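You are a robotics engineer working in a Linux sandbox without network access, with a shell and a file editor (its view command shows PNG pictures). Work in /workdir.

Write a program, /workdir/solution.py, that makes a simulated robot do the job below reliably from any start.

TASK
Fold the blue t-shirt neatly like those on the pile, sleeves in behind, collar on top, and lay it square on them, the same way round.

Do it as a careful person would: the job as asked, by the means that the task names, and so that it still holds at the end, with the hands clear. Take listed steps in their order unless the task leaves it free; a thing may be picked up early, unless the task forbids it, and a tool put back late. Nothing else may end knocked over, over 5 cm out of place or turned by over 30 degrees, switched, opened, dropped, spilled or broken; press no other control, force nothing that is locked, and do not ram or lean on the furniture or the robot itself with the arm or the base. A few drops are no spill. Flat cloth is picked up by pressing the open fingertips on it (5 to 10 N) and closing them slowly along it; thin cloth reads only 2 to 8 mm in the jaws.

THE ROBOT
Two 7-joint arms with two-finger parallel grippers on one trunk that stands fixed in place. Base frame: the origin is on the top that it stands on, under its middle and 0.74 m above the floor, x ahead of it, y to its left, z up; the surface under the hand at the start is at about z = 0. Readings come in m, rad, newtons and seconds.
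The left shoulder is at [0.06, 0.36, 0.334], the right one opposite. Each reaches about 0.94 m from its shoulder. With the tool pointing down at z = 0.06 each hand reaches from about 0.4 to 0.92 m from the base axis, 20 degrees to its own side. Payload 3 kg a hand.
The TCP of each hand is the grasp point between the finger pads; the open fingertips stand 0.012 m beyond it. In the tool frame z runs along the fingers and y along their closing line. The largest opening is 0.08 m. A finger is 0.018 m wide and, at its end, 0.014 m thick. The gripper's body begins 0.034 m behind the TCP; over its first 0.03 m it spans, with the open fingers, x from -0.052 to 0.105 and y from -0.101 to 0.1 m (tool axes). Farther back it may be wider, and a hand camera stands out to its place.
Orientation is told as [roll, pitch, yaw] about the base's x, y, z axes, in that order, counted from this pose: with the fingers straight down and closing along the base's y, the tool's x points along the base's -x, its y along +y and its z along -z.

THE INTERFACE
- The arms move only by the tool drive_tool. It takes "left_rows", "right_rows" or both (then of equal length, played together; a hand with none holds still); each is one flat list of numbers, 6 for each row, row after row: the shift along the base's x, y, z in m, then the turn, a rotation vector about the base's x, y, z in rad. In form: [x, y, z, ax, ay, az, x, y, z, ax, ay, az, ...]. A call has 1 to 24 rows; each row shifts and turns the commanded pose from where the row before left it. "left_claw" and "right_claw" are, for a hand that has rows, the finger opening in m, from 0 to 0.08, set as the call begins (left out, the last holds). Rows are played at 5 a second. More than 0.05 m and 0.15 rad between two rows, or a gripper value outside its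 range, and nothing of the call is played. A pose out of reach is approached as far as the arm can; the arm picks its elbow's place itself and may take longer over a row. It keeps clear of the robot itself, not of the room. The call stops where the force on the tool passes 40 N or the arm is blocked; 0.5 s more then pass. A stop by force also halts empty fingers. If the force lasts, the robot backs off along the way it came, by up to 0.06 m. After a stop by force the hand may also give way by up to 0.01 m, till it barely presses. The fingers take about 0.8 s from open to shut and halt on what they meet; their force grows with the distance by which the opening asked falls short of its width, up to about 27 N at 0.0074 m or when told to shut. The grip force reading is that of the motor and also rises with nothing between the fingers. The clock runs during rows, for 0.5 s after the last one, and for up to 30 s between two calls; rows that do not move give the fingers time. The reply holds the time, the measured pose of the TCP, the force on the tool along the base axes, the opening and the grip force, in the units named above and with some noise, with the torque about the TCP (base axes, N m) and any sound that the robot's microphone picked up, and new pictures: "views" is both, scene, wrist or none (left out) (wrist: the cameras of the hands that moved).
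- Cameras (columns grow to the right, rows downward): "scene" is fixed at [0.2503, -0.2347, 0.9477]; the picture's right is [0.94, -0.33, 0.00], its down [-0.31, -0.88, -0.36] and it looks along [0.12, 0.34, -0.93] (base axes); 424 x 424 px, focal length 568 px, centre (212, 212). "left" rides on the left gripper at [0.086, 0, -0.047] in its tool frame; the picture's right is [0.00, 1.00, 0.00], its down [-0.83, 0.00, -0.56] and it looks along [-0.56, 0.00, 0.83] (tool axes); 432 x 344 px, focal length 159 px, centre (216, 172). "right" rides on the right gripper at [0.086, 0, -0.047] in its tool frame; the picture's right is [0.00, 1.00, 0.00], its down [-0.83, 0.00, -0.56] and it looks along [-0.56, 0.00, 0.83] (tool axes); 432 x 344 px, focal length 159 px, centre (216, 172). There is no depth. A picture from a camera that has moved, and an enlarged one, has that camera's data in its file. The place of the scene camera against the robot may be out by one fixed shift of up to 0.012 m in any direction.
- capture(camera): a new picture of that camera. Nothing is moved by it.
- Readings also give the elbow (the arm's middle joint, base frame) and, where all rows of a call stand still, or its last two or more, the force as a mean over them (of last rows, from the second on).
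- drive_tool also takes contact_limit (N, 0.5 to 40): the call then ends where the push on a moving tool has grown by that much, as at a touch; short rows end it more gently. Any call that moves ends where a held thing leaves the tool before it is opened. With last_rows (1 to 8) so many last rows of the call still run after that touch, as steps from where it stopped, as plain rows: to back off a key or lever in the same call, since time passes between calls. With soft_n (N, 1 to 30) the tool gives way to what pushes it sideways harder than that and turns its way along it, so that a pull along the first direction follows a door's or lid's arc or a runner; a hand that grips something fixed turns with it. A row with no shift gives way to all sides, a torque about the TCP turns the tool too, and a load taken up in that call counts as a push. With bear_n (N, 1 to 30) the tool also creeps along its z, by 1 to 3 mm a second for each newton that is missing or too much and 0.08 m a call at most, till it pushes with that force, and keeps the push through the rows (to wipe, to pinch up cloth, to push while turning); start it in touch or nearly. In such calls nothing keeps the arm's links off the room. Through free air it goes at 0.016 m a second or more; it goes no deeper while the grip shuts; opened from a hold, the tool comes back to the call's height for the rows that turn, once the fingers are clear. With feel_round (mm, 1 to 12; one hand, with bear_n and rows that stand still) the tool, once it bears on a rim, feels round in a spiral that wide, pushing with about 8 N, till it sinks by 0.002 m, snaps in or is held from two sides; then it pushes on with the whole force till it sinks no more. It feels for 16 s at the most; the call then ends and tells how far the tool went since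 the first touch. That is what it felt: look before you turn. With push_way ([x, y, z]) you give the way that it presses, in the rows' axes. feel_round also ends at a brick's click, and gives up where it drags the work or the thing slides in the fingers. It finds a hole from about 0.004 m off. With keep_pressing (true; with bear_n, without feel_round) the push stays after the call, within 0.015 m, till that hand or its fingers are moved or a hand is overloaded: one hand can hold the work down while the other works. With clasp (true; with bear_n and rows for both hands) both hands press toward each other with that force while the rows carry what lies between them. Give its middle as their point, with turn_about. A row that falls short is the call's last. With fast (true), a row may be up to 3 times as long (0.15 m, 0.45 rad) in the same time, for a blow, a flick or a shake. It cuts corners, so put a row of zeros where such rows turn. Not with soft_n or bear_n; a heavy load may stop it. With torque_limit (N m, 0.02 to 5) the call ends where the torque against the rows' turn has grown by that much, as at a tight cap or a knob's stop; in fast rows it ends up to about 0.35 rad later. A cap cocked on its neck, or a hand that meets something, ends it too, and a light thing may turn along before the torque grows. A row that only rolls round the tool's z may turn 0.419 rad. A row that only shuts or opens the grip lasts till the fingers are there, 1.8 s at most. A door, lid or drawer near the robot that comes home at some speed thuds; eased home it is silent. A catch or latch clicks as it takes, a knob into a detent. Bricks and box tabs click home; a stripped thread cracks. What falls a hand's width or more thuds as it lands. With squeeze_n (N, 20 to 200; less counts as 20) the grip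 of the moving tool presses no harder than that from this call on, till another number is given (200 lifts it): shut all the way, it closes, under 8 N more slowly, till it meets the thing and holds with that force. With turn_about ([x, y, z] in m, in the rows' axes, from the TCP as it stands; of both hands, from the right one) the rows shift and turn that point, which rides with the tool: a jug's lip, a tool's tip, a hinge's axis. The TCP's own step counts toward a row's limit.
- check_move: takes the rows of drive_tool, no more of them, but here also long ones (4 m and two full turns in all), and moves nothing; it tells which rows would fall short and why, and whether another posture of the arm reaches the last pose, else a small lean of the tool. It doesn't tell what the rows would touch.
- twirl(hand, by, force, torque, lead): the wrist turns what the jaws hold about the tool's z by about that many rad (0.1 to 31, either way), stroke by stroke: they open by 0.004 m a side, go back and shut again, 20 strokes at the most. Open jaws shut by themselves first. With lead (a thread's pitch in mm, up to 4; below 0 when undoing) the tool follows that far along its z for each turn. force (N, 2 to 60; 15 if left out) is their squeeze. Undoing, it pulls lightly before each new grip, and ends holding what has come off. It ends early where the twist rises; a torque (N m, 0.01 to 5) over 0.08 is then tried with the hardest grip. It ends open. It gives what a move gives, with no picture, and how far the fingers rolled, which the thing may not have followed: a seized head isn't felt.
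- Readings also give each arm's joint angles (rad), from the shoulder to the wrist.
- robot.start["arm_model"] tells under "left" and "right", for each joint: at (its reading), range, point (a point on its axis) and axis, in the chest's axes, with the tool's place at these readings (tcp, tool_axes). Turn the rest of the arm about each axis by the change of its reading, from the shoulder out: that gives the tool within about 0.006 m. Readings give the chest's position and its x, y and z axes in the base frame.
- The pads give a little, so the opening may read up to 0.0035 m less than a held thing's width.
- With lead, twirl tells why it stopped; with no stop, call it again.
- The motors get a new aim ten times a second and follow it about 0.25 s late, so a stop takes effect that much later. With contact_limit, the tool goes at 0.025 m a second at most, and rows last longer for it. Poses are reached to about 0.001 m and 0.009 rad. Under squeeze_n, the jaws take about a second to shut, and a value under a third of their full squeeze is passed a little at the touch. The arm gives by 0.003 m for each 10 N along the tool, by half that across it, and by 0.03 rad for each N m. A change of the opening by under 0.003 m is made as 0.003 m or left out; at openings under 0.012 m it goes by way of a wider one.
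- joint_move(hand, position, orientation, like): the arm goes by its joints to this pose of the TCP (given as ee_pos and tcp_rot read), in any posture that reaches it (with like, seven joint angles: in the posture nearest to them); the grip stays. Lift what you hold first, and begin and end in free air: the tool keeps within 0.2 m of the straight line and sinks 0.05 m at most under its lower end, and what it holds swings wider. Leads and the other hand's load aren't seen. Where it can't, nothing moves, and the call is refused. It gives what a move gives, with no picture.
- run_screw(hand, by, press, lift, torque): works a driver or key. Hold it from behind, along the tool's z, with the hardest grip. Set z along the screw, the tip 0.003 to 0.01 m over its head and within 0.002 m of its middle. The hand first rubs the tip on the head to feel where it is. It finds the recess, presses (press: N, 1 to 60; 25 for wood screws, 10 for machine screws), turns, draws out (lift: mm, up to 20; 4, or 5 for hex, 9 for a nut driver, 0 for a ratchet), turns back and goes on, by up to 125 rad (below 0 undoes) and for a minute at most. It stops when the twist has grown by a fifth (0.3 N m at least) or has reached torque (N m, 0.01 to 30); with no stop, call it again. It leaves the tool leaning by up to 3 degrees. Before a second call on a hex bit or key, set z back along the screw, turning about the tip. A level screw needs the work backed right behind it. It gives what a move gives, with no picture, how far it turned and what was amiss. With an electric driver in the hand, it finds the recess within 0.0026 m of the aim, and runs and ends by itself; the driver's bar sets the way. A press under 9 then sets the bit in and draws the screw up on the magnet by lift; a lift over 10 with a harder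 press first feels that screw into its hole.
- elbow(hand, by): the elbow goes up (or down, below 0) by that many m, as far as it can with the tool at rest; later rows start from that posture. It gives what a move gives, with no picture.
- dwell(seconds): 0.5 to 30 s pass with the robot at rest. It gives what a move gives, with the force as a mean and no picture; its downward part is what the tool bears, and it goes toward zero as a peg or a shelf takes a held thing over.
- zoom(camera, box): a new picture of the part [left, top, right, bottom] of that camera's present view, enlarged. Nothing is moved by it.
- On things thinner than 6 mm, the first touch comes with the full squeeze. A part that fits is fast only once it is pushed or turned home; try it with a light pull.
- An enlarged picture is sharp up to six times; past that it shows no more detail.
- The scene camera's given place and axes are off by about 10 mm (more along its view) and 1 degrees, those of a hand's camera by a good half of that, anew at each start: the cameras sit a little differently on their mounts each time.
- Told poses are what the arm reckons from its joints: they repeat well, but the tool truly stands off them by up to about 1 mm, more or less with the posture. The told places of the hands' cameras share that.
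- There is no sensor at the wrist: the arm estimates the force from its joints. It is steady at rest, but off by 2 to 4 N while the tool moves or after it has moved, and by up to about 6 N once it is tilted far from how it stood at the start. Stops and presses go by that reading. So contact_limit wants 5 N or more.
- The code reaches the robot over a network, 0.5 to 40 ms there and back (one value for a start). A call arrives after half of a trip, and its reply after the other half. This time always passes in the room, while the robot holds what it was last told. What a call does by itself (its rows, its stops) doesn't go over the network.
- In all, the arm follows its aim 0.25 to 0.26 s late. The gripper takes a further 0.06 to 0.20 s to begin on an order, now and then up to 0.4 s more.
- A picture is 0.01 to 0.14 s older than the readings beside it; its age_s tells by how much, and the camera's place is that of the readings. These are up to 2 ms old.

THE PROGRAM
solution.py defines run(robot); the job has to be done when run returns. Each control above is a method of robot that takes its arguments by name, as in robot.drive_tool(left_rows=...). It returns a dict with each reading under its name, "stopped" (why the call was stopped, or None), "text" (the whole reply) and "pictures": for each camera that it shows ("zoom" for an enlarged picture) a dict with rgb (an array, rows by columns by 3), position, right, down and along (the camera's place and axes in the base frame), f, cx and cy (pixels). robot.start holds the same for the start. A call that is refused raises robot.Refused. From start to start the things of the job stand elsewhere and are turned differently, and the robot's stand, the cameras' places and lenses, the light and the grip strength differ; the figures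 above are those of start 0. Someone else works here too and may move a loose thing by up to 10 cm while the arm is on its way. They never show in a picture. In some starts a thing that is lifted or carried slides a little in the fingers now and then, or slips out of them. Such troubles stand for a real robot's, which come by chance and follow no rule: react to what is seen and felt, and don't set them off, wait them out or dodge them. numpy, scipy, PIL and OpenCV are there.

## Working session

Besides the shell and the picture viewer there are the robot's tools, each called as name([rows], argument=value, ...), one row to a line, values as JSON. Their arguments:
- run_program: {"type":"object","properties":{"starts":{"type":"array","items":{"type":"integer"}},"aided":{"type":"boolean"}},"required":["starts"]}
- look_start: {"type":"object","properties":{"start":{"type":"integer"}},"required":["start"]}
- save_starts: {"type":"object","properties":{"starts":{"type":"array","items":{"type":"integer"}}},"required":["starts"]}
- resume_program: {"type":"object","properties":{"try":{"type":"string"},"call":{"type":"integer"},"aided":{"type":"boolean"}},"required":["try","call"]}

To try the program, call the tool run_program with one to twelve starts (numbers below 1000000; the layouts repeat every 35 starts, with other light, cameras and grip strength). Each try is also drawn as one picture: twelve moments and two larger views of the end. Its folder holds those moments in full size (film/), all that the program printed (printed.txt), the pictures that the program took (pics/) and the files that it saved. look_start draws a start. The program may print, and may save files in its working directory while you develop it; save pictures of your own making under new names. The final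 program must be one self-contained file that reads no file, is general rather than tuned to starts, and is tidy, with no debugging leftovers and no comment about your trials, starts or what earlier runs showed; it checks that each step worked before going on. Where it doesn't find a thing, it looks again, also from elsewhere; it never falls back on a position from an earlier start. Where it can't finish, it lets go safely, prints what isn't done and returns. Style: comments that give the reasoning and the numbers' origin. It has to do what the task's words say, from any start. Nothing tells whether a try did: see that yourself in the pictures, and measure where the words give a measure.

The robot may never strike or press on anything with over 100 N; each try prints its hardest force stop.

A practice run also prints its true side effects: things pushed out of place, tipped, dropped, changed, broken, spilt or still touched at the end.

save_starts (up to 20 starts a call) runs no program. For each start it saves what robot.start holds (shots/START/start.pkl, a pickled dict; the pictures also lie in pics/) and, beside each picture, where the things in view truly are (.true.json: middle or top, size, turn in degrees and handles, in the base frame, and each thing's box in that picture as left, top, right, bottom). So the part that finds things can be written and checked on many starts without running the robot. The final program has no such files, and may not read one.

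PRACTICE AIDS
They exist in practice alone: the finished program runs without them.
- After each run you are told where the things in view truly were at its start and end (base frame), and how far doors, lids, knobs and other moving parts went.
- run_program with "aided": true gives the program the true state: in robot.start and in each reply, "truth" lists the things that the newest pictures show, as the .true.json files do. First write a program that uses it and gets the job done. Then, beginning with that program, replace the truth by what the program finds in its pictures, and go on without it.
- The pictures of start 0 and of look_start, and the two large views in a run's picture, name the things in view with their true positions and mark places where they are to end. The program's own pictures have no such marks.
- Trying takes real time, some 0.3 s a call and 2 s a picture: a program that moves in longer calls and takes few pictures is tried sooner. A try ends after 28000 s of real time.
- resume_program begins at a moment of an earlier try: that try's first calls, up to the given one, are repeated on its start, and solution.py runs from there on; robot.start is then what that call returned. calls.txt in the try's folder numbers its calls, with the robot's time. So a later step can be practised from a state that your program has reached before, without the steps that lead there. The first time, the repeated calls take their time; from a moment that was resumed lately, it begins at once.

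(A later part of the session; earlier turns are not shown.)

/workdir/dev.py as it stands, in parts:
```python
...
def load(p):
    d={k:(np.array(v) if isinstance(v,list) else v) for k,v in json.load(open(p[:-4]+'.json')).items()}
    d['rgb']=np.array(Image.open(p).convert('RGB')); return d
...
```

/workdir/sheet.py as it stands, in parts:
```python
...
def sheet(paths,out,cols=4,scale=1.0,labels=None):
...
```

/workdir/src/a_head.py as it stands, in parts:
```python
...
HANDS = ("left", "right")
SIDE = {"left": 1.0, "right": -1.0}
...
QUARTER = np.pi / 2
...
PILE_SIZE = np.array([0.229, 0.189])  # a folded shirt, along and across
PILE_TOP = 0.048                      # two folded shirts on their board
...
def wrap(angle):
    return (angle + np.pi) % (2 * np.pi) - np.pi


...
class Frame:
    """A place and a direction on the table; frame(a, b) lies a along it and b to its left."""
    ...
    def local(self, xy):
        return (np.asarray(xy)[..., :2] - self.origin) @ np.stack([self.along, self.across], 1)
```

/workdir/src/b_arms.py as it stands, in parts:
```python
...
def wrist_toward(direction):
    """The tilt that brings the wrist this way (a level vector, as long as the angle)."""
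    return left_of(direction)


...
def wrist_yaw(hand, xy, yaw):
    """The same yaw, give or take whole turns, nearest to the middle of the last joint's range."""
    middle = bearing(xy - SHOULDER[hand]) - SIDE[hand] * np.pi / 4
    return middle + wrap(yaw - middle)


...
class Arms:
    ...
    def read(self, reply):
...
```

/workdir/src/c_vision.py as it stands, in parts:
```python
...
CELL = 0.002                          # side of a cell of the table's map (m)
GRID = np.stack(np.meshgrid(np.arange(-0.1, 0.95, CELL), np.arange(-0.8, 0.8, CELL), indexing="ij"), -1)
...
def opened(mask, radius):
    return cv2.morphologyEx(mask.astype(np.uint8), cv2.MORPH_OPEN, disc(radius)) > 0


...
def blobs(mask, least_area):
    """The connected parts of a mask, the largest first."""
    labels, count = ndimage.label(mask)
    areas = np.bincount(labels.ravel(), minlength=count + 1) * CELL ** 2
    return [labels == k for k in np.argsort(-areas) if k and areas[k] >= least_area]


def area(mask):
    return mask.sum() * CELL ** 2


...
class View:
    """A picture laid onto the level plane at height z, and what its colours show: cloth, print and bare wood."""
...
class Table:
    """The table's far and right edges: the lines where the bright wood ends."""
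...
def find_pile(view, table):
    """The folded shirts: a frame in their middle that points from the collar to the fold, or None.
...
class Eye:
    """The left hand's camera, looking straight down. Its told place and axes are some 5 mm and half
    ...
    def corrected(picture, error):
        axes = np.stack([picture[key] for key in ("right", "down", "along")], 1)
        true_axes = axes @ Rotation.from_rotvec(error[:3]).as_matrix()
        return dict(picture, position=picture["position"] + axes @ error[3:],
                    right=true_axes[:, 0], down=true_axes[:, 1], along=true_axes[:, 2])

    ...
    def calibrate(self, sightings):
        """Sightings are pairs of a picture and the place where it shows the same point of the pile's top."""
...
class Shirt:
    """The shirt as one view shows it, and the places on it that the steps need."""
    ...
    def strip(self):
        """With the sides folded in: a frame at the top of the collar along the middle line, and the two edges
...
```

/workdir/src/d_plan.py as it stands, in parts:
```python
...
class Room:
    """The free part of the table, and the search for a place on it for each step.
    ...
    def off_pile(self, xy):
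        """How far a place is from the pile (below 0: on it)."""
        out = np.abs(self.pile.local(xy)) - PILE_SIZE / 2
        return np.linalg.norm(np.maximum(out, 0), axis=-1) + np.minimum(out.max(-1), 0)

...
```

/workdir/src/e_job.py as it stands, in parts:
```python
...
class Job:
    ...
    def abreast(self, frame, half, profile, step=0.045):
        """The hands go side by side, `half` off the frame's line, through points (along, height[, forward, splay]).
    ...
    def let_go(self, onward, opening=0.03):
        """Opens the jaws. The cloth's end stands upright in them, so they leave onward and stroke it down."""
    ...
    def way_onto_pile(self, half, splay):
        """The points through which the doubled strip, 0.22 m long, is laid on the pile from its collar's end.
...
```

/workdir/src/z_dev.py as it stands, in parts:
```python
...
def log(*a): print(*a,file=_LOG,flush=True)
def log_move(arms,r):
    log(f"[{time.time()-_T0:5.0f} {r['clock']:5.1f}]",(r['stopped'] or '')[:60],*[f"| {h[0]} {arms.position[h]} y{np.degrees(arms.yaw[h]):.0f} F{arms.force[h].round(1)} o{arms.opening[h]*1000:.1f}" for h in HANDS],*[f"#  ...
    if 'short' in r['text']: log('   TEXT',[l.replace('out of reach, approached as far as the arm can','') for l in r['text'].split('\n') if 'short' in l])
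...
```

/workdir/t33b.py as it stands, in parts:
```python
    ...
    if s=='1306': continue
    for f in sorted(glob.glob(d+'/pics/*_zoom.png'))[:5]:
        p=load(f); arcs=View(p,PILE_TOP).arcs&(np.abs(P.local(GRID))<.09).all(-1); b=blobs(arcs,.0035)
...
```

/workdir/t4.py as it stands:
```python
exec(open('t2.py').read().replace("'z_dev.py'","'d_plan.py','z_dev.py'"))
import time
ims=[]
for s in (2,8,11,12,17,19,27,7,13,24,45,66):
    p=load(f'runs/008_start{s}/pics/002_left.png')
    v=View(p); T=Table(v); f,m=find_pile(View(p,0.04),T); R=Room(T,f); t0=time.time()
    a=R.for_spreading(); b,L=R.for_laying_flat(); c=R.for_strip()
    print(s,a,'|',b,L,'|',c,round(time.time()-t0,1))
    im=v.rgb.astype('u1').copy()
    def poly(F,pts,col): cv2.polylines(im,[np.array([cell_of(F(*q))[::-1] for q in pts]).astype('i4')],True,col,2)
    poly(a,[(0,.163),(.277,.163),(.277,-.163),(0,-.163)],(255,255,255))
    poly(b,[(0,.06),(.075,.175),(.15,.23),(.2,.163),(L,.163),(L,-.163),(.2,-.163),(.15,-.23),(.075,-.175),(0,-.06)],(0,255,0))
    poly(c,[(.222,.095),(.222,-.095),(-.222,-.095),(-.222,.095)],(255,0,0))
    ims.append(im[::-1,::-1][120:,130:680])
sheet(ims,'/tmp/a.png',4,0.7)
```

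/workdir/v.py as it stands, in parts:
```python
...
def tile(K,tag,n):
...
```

```bash
cd /workdir; cat src/r1.py src/h2.py src/z_dev.py build.sh final.sh sub.py; cat ev.py; ls runs/022_start2125 runs/022_start2125/pics
```

```text
SNAPS=set()
def run(robot):
    j=Job(robot); a=j.arms
    P=Frame((.380,.397),np.radians(-4)); j.room=Room(None,P)
    for h in HANDS:
        a.yaw[h]=wrist_yaw(h,a.position[h][:2],P.angle-SIDE[h]*QUARTER); a.tilt[h]=wrist_toward(SIDE[h]*.33*P.across)
    log_move(a,dict(robot.start,stopped=None,text=''))
    log(robot.start['left_elbow'],robot.start['right_elbow'],robot.start['left_tcp_rot'],robot.start['right_tcp_rot'])
    f=a.foresee
    def fs(p):
        t=f(p); log(t); return t
    a.foresee=fs
    prof=j.way_onto_pile(.05,.33)
    try:
        j.abreast(P,.05,prof[:1],step=.03); j.abreast(P,.05,prof[1:],step=.03)
    except Trouble as t: log('TROUBLE',t)
SNAPS=set()
LAY=json.load(open('/workdir/layouts.json')); TAB=json.load(open('/workdir/tables.json'))
def keep(*a): pass
def mark(*a): pass
def snap(*a): pass
class Fake:
    def __init__(s,**k): s.__dict__.update(k)
def virtual(job,n,seed,var):
    L=LAY[str(n)]; far,ang,right=TAB.get(str(n),(0.6,0,0.52)); rng=np.random.default_rng(seed*100+n)
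    T=Table.__new__(Table); T.out,T.far,T.right=heading(ang),far+rng.normal()*.003,right
    pile=Frame(L['pile'][:2],L['pile'][2]); job.room=room=Room(T,pile)
    def look(xy,half=.31,height=.52): job.look_from(job.eye.facing(xy,height)); return S
    job.has_moved=lambda *a:False; job.eye.picture=lambda *a,**k:None; job.check_hold=lambda *a:None
    held=set(); job.arms.holds=lambda h:h in held
    F3=room.for_strip(); M=Frame(F3.origin+rng.normal(size=2)*.012,F3.angle+rng.normal()*.06); ST=Frame(M(-.22),M.angle)
    S=Fake(middle=MAST,chest=ST,strip=lambda:(ST,np.zeros((5,2))))
    def lift(h,*a):
        Job.lift(job,h,*a)
        if var and h==.08:
            r=job.robot.elbow(hand='left',by=.05); job.arms.read(r); log('elbow',r['text'][:150].replace('\n',' ')); log_move(job.arms,r)
    job.lift=lift
    def way_onto(*a):
        p=Job.way_onto_pile(job,*a); return p
    look(F3.origin); job.misses=0
    log('JOB',n,seed,var,'strip',M)
    try: job.stack(S)
    except Trouble as t:
        log('TROUBLE',n,t); job.put_down()
    log('END')
def run(robot):
    job=Job(robot); arms=job.arms
    shirt=job.shirt_in(job.survey()); shirt=job.find_shirt(shirt.middle)
    tips={h:shirt.inside(t,.023) for h,t in shirt.far_tips().items()}; job.has_moved=lambda *a:False
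    arms.travel('left',PARK['left'])
    job.pinch(shirt,{'right':tips['right']},yaws_for(tips),.048,low=.0148,over=.2)
    arms.go({'right':[way(at(arms.position['right'],.4)),way([.5,-.3,.45]),way([.55,-.72,.45])]},step=.045,within=.1); arms.set_jaws(.08,['right']); robot.dwell(seconds=2)
    k=STARTS.index(START)
    for j in JOBS[k::len(STARTS)]: virtual(job,*j)
STARTS=[4+35*k for k in range(10,22)]; JOBS=[(n,s,v) for s in (0,1) for v in(0,1) for n in range(35)]+[(14,s,v) for s in (2,3) for v in (0,1)]


import os, time, json, pickle
np.set_printoptions(precision=3,suppress=True,linewidth=200)
_LOG=open('log.txt','a'); _T0=time.time()
try: START=int(os.getcwd().split('start')[-1].split('_')[0])
except ValueError: START=-1
def log(*a): print(*a,file=_LOG,flush=True)
def log_move(arms,r):
    log(f"[{time.time()-_T0:5.0f} {r['clock']:5.1f}]",(r['stopped'] or '')[:60],*[f"| {h[0]} {arms.position[h]} y{np.degrees(arms.yaw[h]):.0f} F{arms.force[h].round(1)} o{arms.opening[h]*1000:.1f}" for h in HANDS],*[f"# {np.round(r[h+'_joint angles'],1)} s{(np.array(r[h+'_elbow'])[:2]-SHOULDER[h])@left_of(unit(arms.position[h][:2]-SHOULDER[h])):.2f}" for h in HANDS])
    if 'short' in r['text']: log('   TEXT',[l.replace('out of reach, approached as far as the arm can','') for l in r['text'].split('\n') if 'short' in l])
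_S=dict(name='0',n={},look=None)
def _save(tag,p):
    k=_S['n'][tag]=_S['n'].get(tag,0)+1; tag+='_'*(k-1); pickle.dump(p,open(f'k_{tag}.pkl','wb')); return tag
def keep(tag,p):
    if tag=='look':
        _S['look']=p
    else: _save(tag if tag in('pile','end') else _S['name']+tag,p)
def stage(name):
    _S['name'],t=dict(spread=('1','heap'),lay_flat=('2','s1'),fold_sides=('3','flat'),stack=('4','strip'),unstack=('5','packet'))[name]
    _S['tag']=_save(t,_S['look']); _S['pinched']=0; log('STAGE',name)
def mark(pts):
    _S['pinched']=_S.get('pinched',0)+1
    pickle.dump(dict(_S['look'],marks=np.array(list(pts))),open(f"k_{_S['tag']}.pkl",'wb'))
def snap(j,tag):
    if _S['name']+tag not in SNAPS: return
    for c in HANDS: keep(tag+c[0],j.eye.picture(c))
def last_look(j):
    if not j.room: return
    p=j.room.pile; _save('pose',(p.origin,p.angle))
    r=j.robot.capture(camera='left')
    if 'truth' in r: _save('truth',r['truth'])
    with suppress(Trouble): _save('side',j.look_from(j.eye.over(p.origin+[0.06,-0.24],0.2,1.2,0.0),square(p.origin,0.16,0.05)))
Frame.__repr__=lambda self:f"({self.origin[0]:.3f}, {self.origin[1]:.3f}) at {np.degrees(self.angle):.0f} deg"
#!/bin/bash
# usage: build.sh dev-tail.py
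cd /workdir/src; cat a_head.py b_arms.py c_vision.py d_plan.py e_job.py z_dev.py $1 > ../solution.py; cd /tmp; python3 -c "exec(open('/workdir/solution.py').read())"
#!/bin/bash
cd /workdir/src; cat a_head.py b_arms.py c_vision.py d_plan.py e_job.py | grep -v '# dev$' > ../solution.py; cd /tmp; python3 -c "exec(open('/workdir/solution.py').read())"; awk 'length>120{print FILENAME": "FNR": "length}' /workdir/solution.py; python3 -m pyflakes /workdir/solution.py 2>/dev/null
def sub(f,a,b,n=1):
    s=open(f).read(); assert s.count(a)>=1,(f,a); open(f,'w').write(s.replace(a,b) if n==0 else s.replace(a,b,n))
def between(f,a,b,new):
    s=open(f).read(); i=s.index(a); j=s.index(b,i); open(f,'w').write(s[:i]+new+s[j:])
A='src/a_head.py'; B='src/b_arms.py'; C='src/c_vision.py'; D='src/d_plan.py'; E='src/e_job.py'; Z='src/z_dev.py'
"""ev.py RUN : end measures (mm) in the pile's frame"""
exec(open('v.py').read().split("if __name__")[0])
exec(open('src/e_job.py').read().split('def run(')[0])
run=sys.argv[1]; rows=[]
print('start lay | strip w  print coll | pic: L   W  left right fold coll | Wfold Wcoll | print a  b ang | true: mid a b z top  neck a b | rect')
for d in sorted(glob.glob(f'runs/{run}_start*'),key=lambda d:int(d.split('start')[1])):
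    s=d.split('start')[1]; K=kept(run,s)
    if 'end' not in K: print(s,'no end'); continue
    P=Frame(*K['pile']); j=Job.__new__(Job); j.room=Room(type('T',(),dict(beyond=lambda s,x:np.zeros(np.shape(x)[:-1])))(),P)
    sh=j.shirt_in(K['strip']); f,e=sh.strip()
    v=View(K['end'],.058); top=Shirt(v,blobs(opened(v.cloth&(j.room.off_pile(GRID)<.1),.003),.02)[0])
    a,b=P.local(top.cells).T; m=lambda x:int(round(1000*x))
    w=lambda lo,hi:np.ptp(b[(a>lo)&(a<hi)])+CELL
    pa,pb=P.local(top.chest.origin) if top.chest else (9,9)
    row=[m(np.median(np.diff(e)[:9])),m(f.local(sh.chest.origin)[1]),m(f.local(sh.collar().origin)[1]),m(np.ptp(a)+CELL),m(np.ptp(b)+CELL),m(b.max()),m(b.min()),m(a.max()),m(a.min()),m(w(.07,.09)),m(w(-.085,-.05)),m(pa),m(pb),int(np.degrees(wrap(top.chest.angle-P.angle))) if top.chest else 99]
    t=''
    if 'truth' in K:
        T={}
        for x in K['truth']: T.setdefault(x['name'],x)
        S=T['blue t-shirt']; L=json.load(open('layouts.json'))[str(int(s)%35)]['pile']; Q=Frame(L[:2],L[2])
        if 'folded blue t-shirt' in T and T['folded blue t-shirt']['centre'][2]>.03: Q=Frame(T['folded blue t-shirt']['centre'][:2],np.radians(T['folded blue t-shirt']['yaw']-90))
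        row+=[*map(m,Q.local(S['centre'])),m(S['centre'][2]),m(S['top_z']),*map(m,Q.local(S['neck']))]
        t=' '.join(f'({m(x)},{m(y)})' for x,y in Q.local(np.array(S['corners'])))+f" est({m(Q.local(P.origin)[0])},{m(Q.local(P.origin)[1])},{np.degrees(P.angle-Q.angle):.0f})"
    rows.append(row)
    fmt=lambda r:' '.join(f'{x:4.0f}'+(' |' if k in(2,8,10,13) else '') for k,x in enumerate(r))
    print(f'{s:>5} {int(s)%35:2d} |',fmt(row),t)
print(' mean    |',fmt(np.mean(rows,0))); print(' sd      |',fmt(np.std(rows,0)))
runs/022_start2125:
calls.txt
film
film.png
pics
printed.txt
solution.py

runs/022_start2125/pics:
000_left.json
000_left.png
000_right.json
000_right.png
000_scene.json
000_scene.png
006_left.json
006_left.png
009_zoom.json
009_zoom.png
013_zoom.json
013_zoom.png
016_zoom.json
016_zoom.png
020_zoom.json
020_zoom.png
023_zoom.json
023_zoom.png
027_zoom.json
027_zoom.png
029_left.json
029_left.png
030_right.json
030_right.png
048_zoom.json
048_zoom.png
052_zoom.json
052_zoom.png
055_left.json
055_left.png
056_right.json
056_right.png
074_zoom.json
074_zoom.png
077_zoom.json
077_zoom.png
082_right.json
082_right.png
090_zoom.json
090_zoom.png
092_left.json
092_left.png
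111_zoom.json
111_zoom.png
114_zoom.json
114_zoom.png
117_left.json
117_left.png
118_right.json
118_right.png
138_zoom.json
138_zoom.png
```

```bash
cd /workdir; cat v.py; cat runs/022_start2125/pics/138_zoom.json; echo; cat runs/022_start2125/printed.txt | head -30; ls runs/022_start2125/film; cut -c1-140 runs/022_start2106/calls.txt | head -20
```

```text
"""v.py RUN tag[,tag] [starts] : ortho views (tags heap s1 flat strip end) or raw pictures"""
import sys,pickle
exec(open('t4.py').read().split('import time')[0])
def kept(run,s):
    d=f'runs/{run}_start{s}'
    if os.path.exists(d+'/kept.pkl'): return pickle.load(open(d+'/kept.pkl','rb'))
    K={f.split('/k_')[1][:-4]:pickle.load(open(f,'rb')) for f in glob.glob(d+'/k_*.pkl')}
    if 'pile' in K: K['pilepic']=K.pop('pile')
    if 'pose' in K: K['pile']=K['pose']
    return K
def ortho(p,c,ang,half,n,z=0.004,gamma=0.65):
    F=Frame(c,ang); a,b=np.meshgrid(np.linspace(half,-half,n),np.linspace(half,-half,n),indexing='ij')
    Q=F(a,0*a)+np.multiply.outer(b,F.across); u,v=project(p,np.dstack([Q,0*a+z]))
    im=cv2.remap(p['rgb'],u.astype('f4'),v.astype('f4'),cv2.INTER_CUBIC); im=(255*(im/255.)**gamma).astype('u1')
    return im,lambda q:tuple(int(round(x)) for x in ((half-F.local(q))/(2*half)*(n-1))[::-1])
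def tile(K,tag,n):
    if tag not in K: return np.zeros((n,n,3),'u1')
    p=K[tag]
    if tag.rstrip('0123456789_') in('heap','s','flat','strip','end'):
        if tag.startswith('end'):
            c,ang=K['pile']; im,px=ortho(p,c,ang,.17,n,.058); F=Frame(c,ang)
            cv2.polylines(im,[np.array([px(F(i*.1145,j*.0945)) for i,j in((1,1),(1,-1),(-1,-1),(-1,1))])],True,(0,255,0),1); return im
        m=View(p).cloth
        if 'pile' in K: m=m&(distance(GRID,K['pile'][0])>.16)
        m=blobs(m,.005); c=GRID[m[0]].mean(0) if m else np.array([.35,0])
        im,px=ortho(p,c,0,.17 if tag=='heap' else .29,n)
        for q in p.get('marks',[]): cv2.circle(im,px(q),3,(255,0,0),-1)
        return im
    im=(255*(p['rgb']/255.)**.7).astype('u1'); return cv2.resize(im,(n,int(n*im.shape[0]/im.shape[1])),interpolation=cv2.INTER_AREA)
if __name__=='__main__':
    run=sys.argv[1]; tags=sys.argv[2].split(',')
    starts=sys.argv[3].split(',') if len(sys.argv)>3 and sys.argv[3]!='all' else sorted((d.split('start')[1] for d in glob.glob(f'runs/{run}_start*')),key=int)
    n=int(sys.argv[4]) if len(sys.argv)>4 else 320
    ims=[];lab=[]
    for s in starts:
        try: K=kept(run,s)
        except Exception: continue
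        for t in tags:
            if t in K or len(tags)>1: ims.append(tile(K,t,n)); lab.append(f'{s} {t}')
    sheet(ims,'/tmp/a.png',int(sys.argv[5]) if len(sys.argv)>5 else 4 if len(tags) in(1,2,4) else len(tags),1,lab)
{"position": [0.3732, 0.4639, 0.5208], "right": [-0.3174, 0.9483, 0.0026], "down": [0.9159, 0.3058, 0.26], "along": [0.2458, 0.0849, -0.9656], "f": 234.4, "cx": 199.0, "cy": 253.9, "age_s": 0.043}
The shirt lies folded on the pile.
00_0s.png
01_13s.png
02_30s.png
03_43s.png
04_61s.png
05_73s.png
06_91s.png
07_101s.png
08_120s.png
09_136s.png
10_161s.png
11_171s.png
1 2.2 s joint_move
2 2.9 s drive_tool
3 5.0 s joint_move
4 5.7 s drive_tool
5 5.8 s capture
6 6.9 s joint_move
7 7.7 s drive_tool
8 7.7 s zoom
9 11.7 s joint_move
10 12.5 s drive_tool
11 12.5 s zoom
12 14.7 s joint_move
13 15.5 s drive_tool
14 15.5 s zoom
15 17.7 s joint_move
16 18.4 s drive_tool
17 18.4 s zoom
18 20.7 s joint_move
19 21.4 s drive_tool
20 21.4 s zoom
```

```bash
cd /workdir; cat > fv.py <<'EOF'
"""fv.py RUN [tags] [starts] [px] [cols]: viewer + measures for final-build runs (tags: end strip flat s1 heap all)"""
exec(open('v.py').read().split("if __name__")[0])
exec(open('src/e_job.py').read().split('def run(')[0])
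from PIL import Image
def pic(f):
    p={k:np.array(v) if isinstance(v,list) else v for k,v in json.load(open(f[:-3]+'json')).items()}
    p['rgb']=np.array(Image.open(f).convert('RGB')); return p
def replay(d):
    Z=[pic(f) for f in sorted(glob.glob(d+'/pics/*_zoom.png'))]
    over=pic([f for f in sorted(glob.glob(d+'/pics/*_left.png')) if not f.endswith('000_left.png')][0])
    T=Table(View(over)); pile=find_pile(View(over,PILE_TOP),T); S=[]
    for p in Z[:5]:
        f=blobs(View(p,PILE_TOP).arcs&(np.abs(pile.local(GRID))<.09).all(-1),.0045)
        if f and area(f[0])<.006: S.append((p,GRID[f[0]].mean(0)))
    e=Eye(None); e.calibrate(S); Z=[e.corrected(p,e.error) for p in Z]
    T=Table(View(e.corrected(over,e.error))); pile=find_pile(View(Z[-3],PILE_TOP),T) or find_pile(View(Z[4],PILE_TOP),T)
    return Z,T,pile
if __name__=='__main__':
    run=sys.argv[1]; tags=(sys.argv[2] if len(sys.argv)>2 else 'end').split(',')
    starts=sys.argv[3].split(',') if len(sys.argv)>3 and sys.argv[3]!='all' else sorted((d.split('start')[1] for d in glob.glob(f'runs/{run}_start*')),key=int)
    n=int(sys.argv[4]) if len(sys.argv)>4 else 320; ims=[]; lab=[]; m=lambda x:int(round(1000*x))
    print('start lay nz|    L    W | left right fold coll | out | print a b ang')
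    for s in starts:
        d=f'runs/{run}_start{s}'; Z,T,P=replay(d)
        K=dict(pile=(P.origin,P.angle),heap=Z[5],s1=Z[7],flat=Z[9],flat2=Z[10],strip=Z[-2],end=Z[-1])
        if tags==['all']:
            for k,p in enumerate(Z[5:]): ims.append(tile(dict(K,flat=p),'flat',n)); lab.append(f'{s} {k+5}')
        else:
            for t in tags: ims.append(tile(K,t,n)); lab.append(f'{s} {t}')
        try:
            R=Room(T,P); v=View(Z[-1],.058); top=Shirt(v,blobs(opened(v.cloth&(R.off_pile(GRID)<.1),.003),.02)[0]); a,b=P.local(top.cells).T
            pa,pb=P.local(top.chest.origin); out=(np.abs(P.local(top.border))-PILE_SIZE/2).max()
            print(f'{s:>5} {int(s)%35:2d} {len(Z):3d}|',*[f'{m(x):4d}' for x in(np.ptp(a)+CELL,np.ptp(b)+CELL)],'|',*[f'{m(x):4d}' for x in(b.max(),b.min(),a.max(),a.min())],'|',f'{m(out):3d}','|',m(pa),m(pb),int(np.degrees(wrap(top.chest.angle-P.angle))),'|',open(d+'/printed.txt').read().strip().replace('\n',' / ')[:110])
        except Exception as ex: print(s,'no measure',repr(ex)[:60])
    sheet(ims,'/tmp/a.png',int(sys.argv[5]) if len(sys.argv)>5 else 4,1,lab)
EOF
python3 fv.py 022 end all 360
```

```text
start lay nz|    L    W | left right fold coll | out | print a b ang
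 2105  5  14|  226  182 |   92  -88  117 -107 |   3 | 8 8 -2 | The shirt lies folded on the pile.
 2106  6  17|  228  182 |   91  -90  116 -110 |   2 | 7 -12 -3 | The shirt lies folded on the pile.
 2108  8  14|  228  186 |   95  -89  113 -113 |   0 | 7 -8 -2 | The shirt lies folded on the pile.
 2109  9  14|  219  183 |   95  -86  111 -106 |   1 | 11 11 -6 | The shirt lies folded on the pile.
 2111 11  14|  224  186 |   98  -86  113 -108 |   4 | 15 3 0 | The shirt lies folded on the pile.
 2114 14  26|  211  175 |   87  -86  112  -98 |  -3 | 28 -3 0 | stack: stopped in row 1 (left hand): the arm was blocked (arm near the other arm); the commanded pose is now t
 2125 25  14|  226  186 |   96  -89  112 -112 |   1 | 1 4 -8 | The shirt lies folded on the pile.
 2126 26  14|  221  194 |  105  -87  114 -105 |  10 | 16 4 -2 | The shirt lies folded on the pile.
 2130 30  14|  229  180 |   92  -86  114 -113 |  -1 | 7 2 -3 | The shirt lies folded on the pile.
 2132 32  14|  228  185 |   94  -89  115 -111 |   0 | 13 1 -6 | The shirt lies folded on the pile.
 2133 33  14|  225  180 |   87  -90  113 -110 |  -1 | 7 -5 -2 | The shirt lies folded on the pile.
 2134 34  14|  229  180 |   91  -87  119 -107 |   5 | 9 -4 0 | The shirt lies folded on the pile.
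```

View /tmp/a.png

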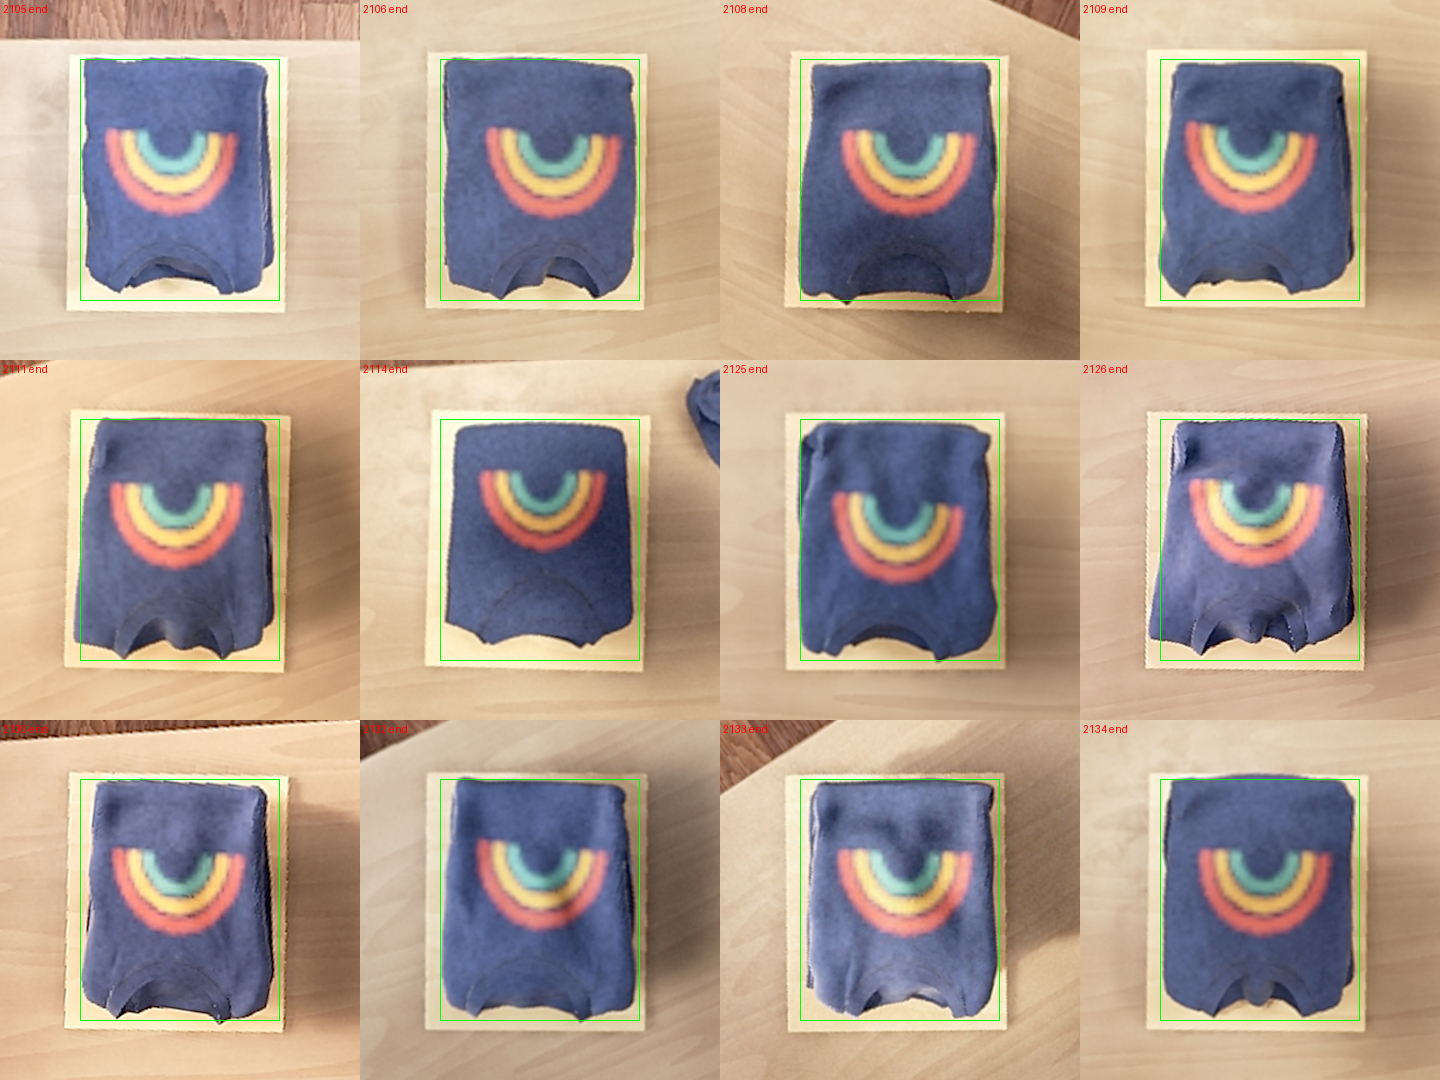

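```bash
cd /workdir; python3 fv.py 022 all 2106 330 4
```

```text
start lay nz|    L    W | left right fold coll | out | print a b ang
 2106  6  17|  228  182 |   91  -90  116 -110 |   2 | 7 -12 -3 | The shirt lies folded on the pile.
```

View /tmp/a.png

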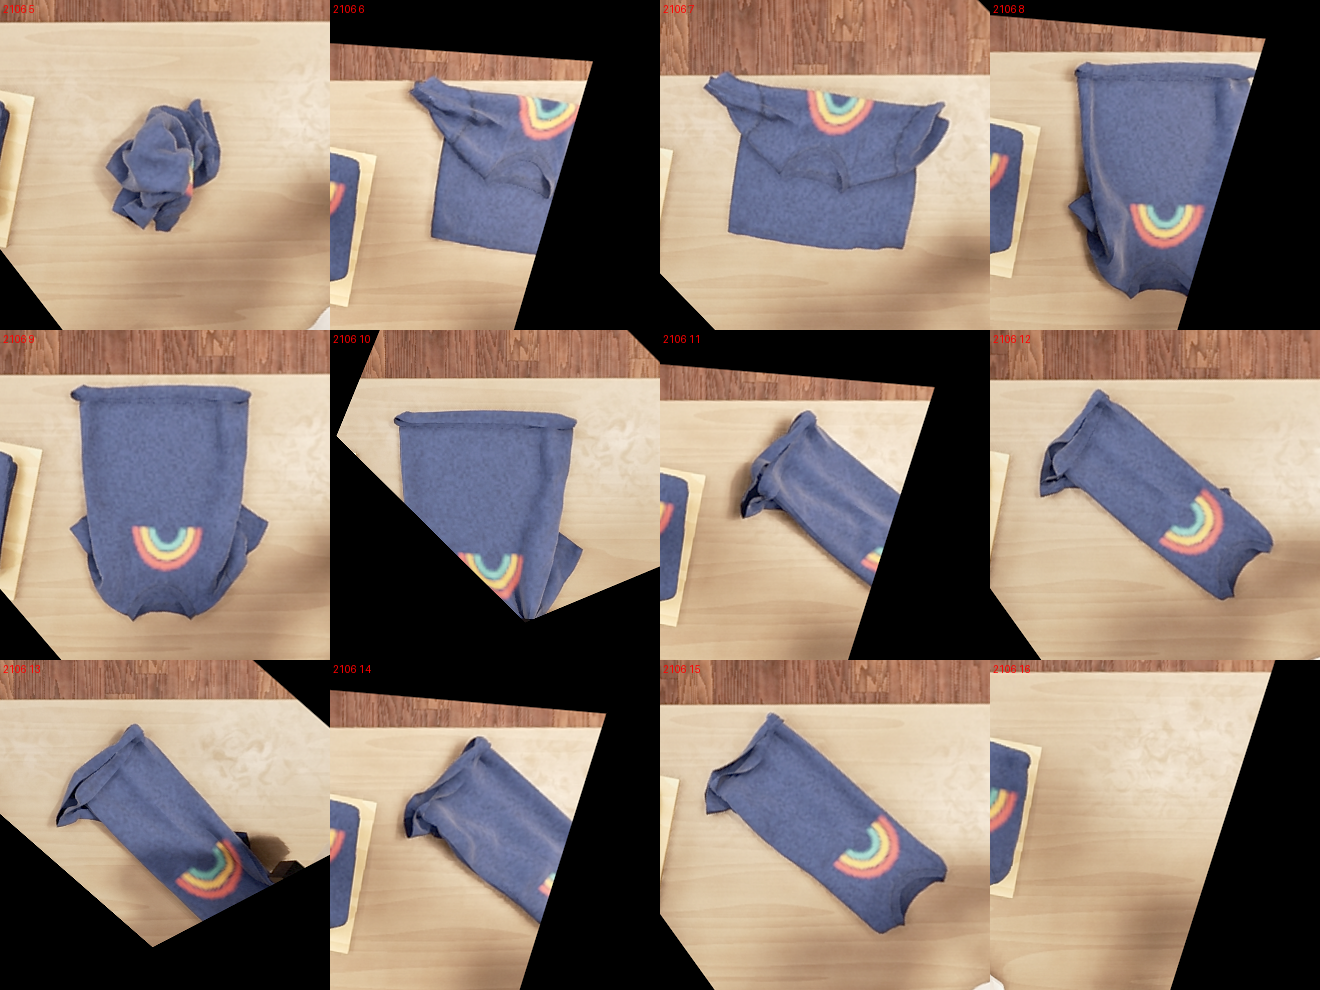

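```bash
cd /workdir; ls -d runs/023*; cut -c1-330 runs/023*/log.txt | head -30; sed -n 95,112p runs/022_start2114/calls.txt; python3 - <<'EOF'
import pickle
s=pickle.load(open('shots/0/start.pkl','rb'))
for j in s['arm_model']['left']['joints'] if 'joints' in s['arm_model']['left'] else [s['arm_model']['left']]: print(j)
EOF
```

```text
runs/023_start2114
[  642 163.5]  | l [0.262 0.455 0.309] y-94 F[ 0.9 -1.2 -0.9] o6.3 | r [0.256 0.356 0.308] y86 F[-1.2  0.8  0.6] o5.3 # [ 2.1  0.5 -2.8  2.6  0.3  1.8 -2.5] s-0.08 # [ 0.9  0.5  0.4  1.6  0.4  0.8 -0.6] s-0.06
[0.0421, 0.2619, 0.6449] [0.174, -0.167, 0.5708] [-0.463, -0.653, -1.478] [0.438, -0.421, 1.406]
left hand would fall short: row 1 (row 1: the arm would meet the other arm; short by 0.007 m and 0.244 rad; another posture of the arm reaches the last pose)
right hand would fall short: row 1 (row 1: the arm would meet the other arm; short by 0.01 m and 0.471 rad; another posture of the arm reaches the last pose)
left hand would fall short: row 1 (row 1: the arm would meet the other arm; short by 0.006 m and 0.157 rad; another posture of the arm reaches the last pose)
right hand would fall short: row 1 (row 1: the arm would meet the other arm; short by 0.01 m and 0.332 rad; another posture of the arm reaches the last pose)
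left hand would fall short: row 2 (row 2: the arm would meet the other arm; short by 0.025 m and 0.017 rad; another posture of the arm reaches the last pose)
right hand would fall short: row 1 (row 1: the arm would meet the other arm; short by 0.01 m and 0.244 rad; another posture of the arm reaches the last pose)
roll 0.33
every row is in reach
last 0.09216429764531452 0.078 0.4
[  651 164.3]  | l [0.264 0.455 0.298] y-94 F[ 2.1 -0.4 -1.6] o6.3 | r [0.256 0.356 0.307] y86 F[-1.   1.8  0.9] o5.3 # [ 2.1  0.7 -2.7  2.7  0.4  1.7 -2.6] s-0.12 # [ 0.9  0.5  0.4  1.6  0.4  0.8 -0.6] s-0.06
   TEXT ['right hand : row 1 (row 1: the arm would meet the other arm; short by 0.01 m and 0.244 rad)']
[  656 165.2]  | l [0.263 0.455 0.297] y-94 F[ 0.4 -0.6 -2.6] o6.3 | r [0.256 0.356 0.308] y86 F[-1.2  1.7  0.7] o5.3 # [ 2.   0.6 -2.7  2.7  0.4  1.7 -2.6] s-0.10 # [ 0.9  0.5  0.4  1.6  0.4  0.8 -0.6] s-0.06
   TEXT ['right hand : row 1 (row 1: the arm would meet the other arm; short by 0.009 m and 0.122 rad)']
[  661 165.9]  | l [0.264 0.455 0.298] y-94 F[ 1.7 -0.1 -2.3] o6.3 | r [0.256 0.355 0.308] y86 F[-1.   1.6  1. ] o5.3 # [ 2.1  0.5 -2.7  2.6  0.3  1.8 -2.5] s-0.08 # [ 0.9  0.5  0.4  1.6  0.4  0.8 -0.6] s-0.06
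   TEXT ['right hand : row 1 (row 1: the arm would meet the other arm; short by 0.01 m and 0.0 rad)']
[  668 166.6]  | l [0.264 0.455 0.28 ] y-94 F[ 0.5 -1.8  2. ] o6.3 | r [0.256 0.356 0.306] y86 F[-0.9  3.2 -0.6] o5.3 # [ 2.1  0.7 -2.7  2.8  0.4  1.6 -2.6] s-0.11 # [ 0.9  0.5  0.4  1.6  0.4  0.8 -0.6] s-0.06
   TEXT ['right hand : row 1 (row 1: the arm would meet the other arm; short by 0.022 m and 0.244 rad)']
[  674 167.3]  | l [0.264 0.456 0.281] y-94 F[ 1.5 -2.7 -0.7] o6.3 | r [0.256 0.356 0.307] y86 F[-0.8  3.1 -0.9] o5.3 # [ 2.1  0.6 -2.7  2.7  0.4  1.7 -2.5] s-0.09 # [ 0.9  0.5  0.4  1.6  0.4  0.8 -0.6] s-0.06
   TEXT ['right hand : row 1 (row 1: the arm would meet the other arm; short by 0.021 m and 0.122 rad)']
[  680 168.1]  | l [0.264 0.455 0.281] y-94 F[-0.1 -2.5  0. ] o6.3 | r [0.256 0.356 0.307] y86 F[-1.   3.2 -0.3] o5.3 # [ 2.1  0.5 -2.7  2.6  0.3  1.7 -2.5] s-0.07 # [ 0.9  0.5  0.4  1.6  0.4  0.8 -0.6] s-0.06
   TEXT ['right hand : row 1 (row 1: the arm would meet the other arm; short by 0.021 m and 0.0 rad)']
[  686 168.8]  | l [0.263 0.454 0.264] y-94 F[ 2.4 -5.7  2. ] o6.3 | r [0.256 0.356 0.305] y86 F[-0.9  6.1 -3.6] o5.3 # [ 2.   0.4 -2.7  2.7  0.3  1.7 -2.5] s-0.07 # [ 0.9  0.5  0.4  1.6  0.4  0.8 -0.5] s-0.06
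   TEXT ['right hand : row 1 (row 1: the arm would meet the other arm; short by 0.044 m and 0.017 rad)']
TROUBLE a hand fell short by 0.042 m
95 144.9 s capture
96 145.1 s capture
97 149.3 s drive_tool
98 154.8 s drive_tool
99 155.7 s drive_tool
100 159.1 s drive_tool
101 162.1 s drive_tool
102 162.8 s drive_tool
103 163.5 s drive_tool
104 163.6 s check_move
105 163.6 s check_move
106 163.6 s check_move
107 163.6 s check_move
108 164.4 s drive_tool
109 165.3 s drive_tool
110 166.0 s drive_tool
111 166.7 s drive_tool
112 167.4 s drive_tool
{'at': [0.4592, 0.23318, 0.07261, 1.85127, -0.01972, 1.05767, 0.53913], 'range': [[-2.86234, 2.86234], [-1.72788, 1.72788], [-2.86234, 2.86234], [0.10472, 3.03687], [-2.86234, 2.86234], [-0.57596, 3.12414], [-3.64774, 2.07694]], 'point': [[0.06, 0.36, 0.0], [0.06, 0.36, 0.0], [0.1254, 0.3276, 0.3075], [0.1946, 0.2868, 0.2885], [0.5172, 0.0956, 0.1719], [0.5172, 0.0956, 0.1719], [0.5927, 0.0504, 0.0649]], 'axis': [[0.0, 0.0, -1.0], [0.4432, 0.8964, 0.0], [-0.2071, 0.1024, -0.973], [0.5052, 0.8628, -0.0167], [-0.7477, 0.4473, 0.4908], [0.5136, 0.858, 0.0004], [-0.0003, -0.0003, 1.0]], 'slides': [False, False, False, False, False, False, False], 'tcp': [0.5928, 0.0505, -0.0351], 'tool_axes': [[-1.0, 0.0003, -0.0003], [0.0003, 1.0, 0.0003], [0.0003, 0.0003, -1.0]]}
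```

```bash
cd /workdir; cat t38.py; python3 t38.py 024 7,13,14,31 | cut -c1-220
```

```text
import re,glob,sys,numpy as np
R=[]
for d in sorted(glob.glob(f'runs/{sys.argv[1]}_start*')):
    for T in open(d+'/log.txt').read().split('JOB ')[1:]:
        head=T.split('\n')[0]; n,seed,var=map(int,head.split()[:3]); T=T.split('END')[0]
        L=[l for l in T.split('\n') if l.startswith('[') or l.startswith('roll')]
        k=[i for i,l in enumerate(L) if l.startswith('roll')]
        J=lambda l:re.findall(r'# \[([^\]]*)\] s(\S+)',l)
        f=lambda j:'%4.1f %4.1f %4.1f s%5s'%(*np.array(j[0].split(),float)[:3],j[1])
        if not k: R.append((n,seed,var,head[-28:]+' EARLY '+str(re.findall('TROUBLE.*',T)))); continue
        k=k[0]; j=np.array(J(L[k-1])[0][0].split(),float)
        odd='TROUBLE' in T or 'TEXT' in T or L[k]!='roll 0.7' or j[1]>0 and abs(j[2])>1.5
        R.append((n,seed,var,' | '.join([head[-26:],f(J(L[k-3])[0]),f(J(L[k-2])[0]),f(J(L[k-1])[0]),L[k][5:],str(T.count('TEXT')),str(re.findall('TROUBLE.*',T))[:60]]) if odd or len(sys.argv)>2 and str(n) in sys.argv[2].split(',') else ''))
print(len(R))
for r in sorted(R):
    if r[3]: print(*r)
144
3 0 0  (0.319, -0.045) at 53 deg | -0.6  1.2  1.4 s 0.30 | -0.8  1.2  2.1 s 0.29 | -2.3  1.6  2.1 s 0.31 | 0.7 | 0 | []
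3 0 1  (0.319, -0.045) at 53 deg | -0.5  1.0  1.3 s 0.27 | -0.9  1.0  2.1 s 0.26 | -2.3  1.6  2.1 s 0.31 | 0.7 | 0 | []
3 1 0  (0.335, -0.042) at 51 deg | -0.6  1.1  1.3 s 0.29 | -0.8  1.1  2.1 s 0.28 | -2.3  1.5  2.1 s 0.30 | 0.7 | 0 | []
3 1 1  (0.335, -0.042) at 51 deg | -0.5  0.9  1.3 s 0.25 | -1.0  0.9  2.1 s 0.24 | -2.3  1.5  2.1 s 0.30 | 0.7 | 0 | []
4 0 0  (0.378, -0.000) at 62 deg |  0.3  0.3  0.4 s 0.06 |  0.6 -0.5  0.3 s-0.04 |  0.4 -1.1 -1.0 s 0.26 | 0.7 | 1 | []
4 0 1  (0.378, -0.000) at 62 deg |  0.3  0.3  0.4 s 0.06 |  0.6 -0.5  0.3 s-0.04 |  0.4 -1.1 -1.0 s 0.27 | 0.7 | 1 | []
4 1 0  (0.387, -0.027) at 60 deg |  0.5  0.3  0.2 s 0.05 |  0.6 -0.4  0.3 s-0.04 |  0.4 -1.1 -1.0 s 0.26 | 0.7 | 1 | []
4 1 1  (0.387, -0.027) at 60 deg |  0.5  0.3  0.2 s 0.05 |  0.6 -0.4  0.3 s-0.04 |  0.4 -1.1 -1.0 s 0.26 | 0.7 | 1 | []
7 0 0  (0.444, -0.213) at 67 deg |  1.1  0.6 -0.1 s-0.01 |  1.0  0.2  0.1 s-0.00 |  1.1 -0.8 -0.4 s 0.08 | 0.7 | 0 | []
7 0 1  (0.444, -0.213) at 67 deg |  1.0  0.6 -0.0 s-0.00 |  1.0  0.2  0.1 s 0.00 |  1.1 -0.8 -0.4 s 0.08 | 0.7 | 0 | []
7 1 0  (0.417, -0.211) at 76 deg |  1.0  0.2  0.1 s-0.00 |  1.0  0.2  0.1 s-0.00 |  1.1 -0.8 -0.5 s 0.10 | 0.7 | 2 | []
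7 1 1 ip (0.417, -0.211) at 76 deg EARLY ['TROUBLE 7 a hand fell short by 0.010 m']
8 1 0  (0.331, -0.046) at 46 deg | -0.4  0.8  1.2 s 0.22 | -1.0  0.9  2.1 s 0.23 | -1.7  1.5  2.0 s 0.32 | 0.7 | 0 | []
8 1 1  (0.331, -0.046) at 46 deg | -0.4  0.7  1.1 s 0.20 | -1.1  0.8  2.2 s 0.21 | -1.7  1.4  2.0 s 0.32 | 0.7 | 0 | []
12 0 0  (0.343, -0.031) at 57 deg | -0.6  1.2  1.4 s 0.30 | -0.8  1.2  2.1 s 0.29 | -1.5  1.4  1.9 s 0.31 | 0.7 | 0 | []
12 0 1  (0.343, -0.031) at 57 deg | -0.6  1.0  1.3 s 0.28 | -0.9  1.1  2.1 s 0.27 | -1.5  1.4  1.9 s 0.30 | 0.7 | 0 | []
13 0 0  (0.333, -0.059) at 85 deg |  1.8  0.4 -0.7 s-0.08 |  1.9 -0.4 -0.7 s 0.08 |  0.5 -0.9 -0.8 s 0.10 | 0.52 | 0 | []
13 0 1  (0.333, -0.059) at 85 deg |  1.5  0.3 -0.5 s-0.04 |  1.5 -0.3 -0.3 s 0.03 |  0.6 -0.9 -0.8 s 0.12 | 0.52 | 0 | []
13 1 0  (0.376, -0.071) at 77 deg |  1.5  0.4 -0.5 s-0.05 |  1.6 -0.3 -0.5 s 0.04 |  0.6 -0.9 -0.8 s 0.12 | 0.52 | 0 | []
13 1 1  (0.376, -0.071) at 77 deg |  1.5  0.4 -0.5 s-0.05 |  1.6 -0.3 -0.5 s 0.04 |  0.6 -0.9 -0.8 s 0.12 | 0.52 | 0 | []
14 0 0  (0.338, -0.029) at 55 deg | -0.6  1.1  1.4 s 0.30 | -0.9  1.2  2.1 s 0.28 | -2.5  1.6  2.1 s 0.31 | 0.7 | 0 | []
14 0 1  (0.338, -0.029) at 55 deg | -0.6  1.0  1.3 s 0.27 | -0.9  1.0  2.1 s 0.26 | -2.5  1.5  2.1 s 0.31 | 0.7 | 0 | []
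14 1 0  (0.353, -0.021) at 68 deg |  1.7  0.3 -0.8 s-0.06 |  1.8 -0.6 -0.7 s 0.13 |  0.7 -1.6 -1.1 s 0.31 | 0.7 | 0 | []
14 1 1  (0.353, -0.021) at 68 deg |  1.2  0.3 -0.4 s-0.01 |  1.3 -0.5 -0.2 s 0.04 |  0.6 -1.4 -1.0 s 0.30 | 0.7 | 0 | []
14 2 0 p (0.364, 0.003) at 64 deg |  0.1  0.3  0.6 s 0.08 |  0.6 -0.5  0.3 s-0.05 |  0.4 -1.2 -0.9 s 0.25 | 0.7 | 0 | []
14 2 1 p (0.364, 0.003) at 64 deg |  0.1  0.3  0.6 s 0.08 |  0.6 -0.5  0.4 s-0.06 |  0.4 -1.2 -0.9 s 0.24 | 0.7 | 0 | []
14 3 0  (0.343, -0.010) at 68 deg |  1.9  0.3 -0.9 s-0.08 |  1.9 -0.7 -0.9 s 0.18 |  0.7 -1.6 -1.1 s 0.32 | 0.7 | 0 | []
14 3 1  (0.343, -0.010) at 68 deg |  1.4  0.2 -0.5 s-0.02 |  1.4 -0.5 -0.4 s 0.07 |  0.6 -1.5 -1.1 s 0.30 | 0.7 | 0 | []
18 0 0 p (0.356, 0.008) at 61 deg |  0.1  0.3  0.6 s 0.07 |  0.7 -0.6  0.3 s-0.04 |  0.3 -1.2 -0.9 s 0.25 | 0.7 | 1 | []
18 0 1 p (0.356, 0.008) at 61 deg |  0.1  0.3  0.6 s 0.08 |  0.7 -0.6  0.3 s-0.04 |  0.3 -1.2 -1.0 s 0.25 | 0.7 | 1 | []
18 1 0 p (0.376, 0.001) at 58 deg |  0.3  0.3  0.4 s 0.06 |  0.7 -0.5  0.2 s-0.04 |  0.3 -1.2 -0.9 s 0.25 | 0.7 | 1 | []
18 1 1 p (0.376, 0.001) at 58 deg |  0.3  0.3  0.4 s 0.06 |  0.6 -0.5  0.3 s-0.04 |  0.3 -1.2 -0.9 s 0.24 | 0.7 | 1 | []
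25 1 0  (0.337, -0.002) at 64 deg | -0.7  1.3  1.4 s 0.31 | -0.8  1.3  2.1 s 0.30 | -2.7  1.5  2.1 s 0.31 | 0.7 | 0 | []
25 1 1  (0.337, -0.002) at 64 deg | -0.7  1.2  1.4 s 0.30 | -0.9  1.2  2.1 s 0.29 | -2.6  1.5  2.1 s 0.32 | 0.7 | 0 | []
26 1 1  (0.371, -0.002) at 63 deg | -0.7  1.1  1.3 s 0.28 | -1.0  1.1  2.1 s 0.27 | -2.4  1.6  2.1 s 0.32 | 0.7 | 0 | []
27 1 0  (0.288, -0.064) at 48 deg | -0.5  1.3  1.4 s 0.31 | -0.7  1.3  2.0 s 0.30 | -1.5  1.4  1.9 s 0.31 | 0.7 | 0 | []
27 1 1  (0.288, -0.064) at 48 deg | -0.5  1.1  1.3 s 0.29 | -0.7  1.1  2.1 s 0.28 | -1.5  1.4  1.9 s 0.31 | 0.7 | 0 | []
31 0 0  (0.353, -0.023) at 57 deg | -0.6  1.2  1.4 s 0.30 | -0.9  1.2  2.1 s 0.28 | -2.4  1.7  1.9 s 0.30 | 0.52 | 0 | []
31 0 1  (0.353, -0.023) at 57 deg | -0.6  1.0  1.3 s 0.27 | -1.0  1.0  2.1 s 0.26 | -2.4  1.7  1.9 s 0.30 | 0.52 | 0 | []
31 1 0  (0.365, -0.037) at 59 deg |  1.5  0.3 -0.6 s-0.05 |  1.6 -0.5 -0.6 s 0.09 |  0.7 -1.6 -1.2 s 0.28 | 0.7 | 0 | []
31 1 1  (0.365, -0.037) at 59 deg |  1.5  0.3 -0.6 s-0.05 |  1.7 -0.5 -0.7 s 0.10 |  0.7 -1.6 -1.2 s 0.29 | 0.7 | 0 | []
```

```bash
cd /workdir; cat > src/r2.py <<'EOF'
SNAPS=set()
def run(robot):
    j=Job(robot); a=j.arms
    P=Frame((.380,.397),np.radians(-4)); j.room=Room(None,P)
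    for h in HANDS:
        a.yaw[h]=wrist_yaw(h,a.position[h][:2],P.angle-SIDE[h]*QUARTER); a.tilt[h]=wrist_toward(SIDE[h]*.33*P.across)
    log_move(a,dict(robot.start,stopped=None,text=''))
    f=a.foresee
    def fs(p):
        t=f(p); log(t[:200]); return t
    a.foresee=fs
    def elb(by):
        try:
            r=robot.elbow(hand='left',by=by); a.read(r); log('elbow',by,r['left_elbow'],r['text'][:200].replace('\n',' ')); log_move(a,r)
        except robot.Refused as e: log('refused',e)
    elb(.05)
    j.way_onto_pile(.05,.33)
    try:
        log('BACK')
        j.abreast(Frame((.38,.1),np.radians(20)),.048,[(0,PILE_TOP+.27,0,.33)],step=.04)
        j.abreast(Frame((.42,-.02),np.radians(40)),.048,[(0,PILE_TOP+.27,0,.33)],step=.04)
        elb(.1)
        j.abreast(P,.048,[(-.12,PILE_TOP+.26,0,.33)],step=.04)
        prof=j.way_onto_pile(.05,.33)
        j.abreast(P,.05,prof[:1],step=.03); j.abreast(P,.05,prof[1:],step=.03); j.let_go(.02*P.along)
    except Trouble as t: log('TROUBLE',t)
EOF
./build.sh r2.py
```

```text
(no output)
```

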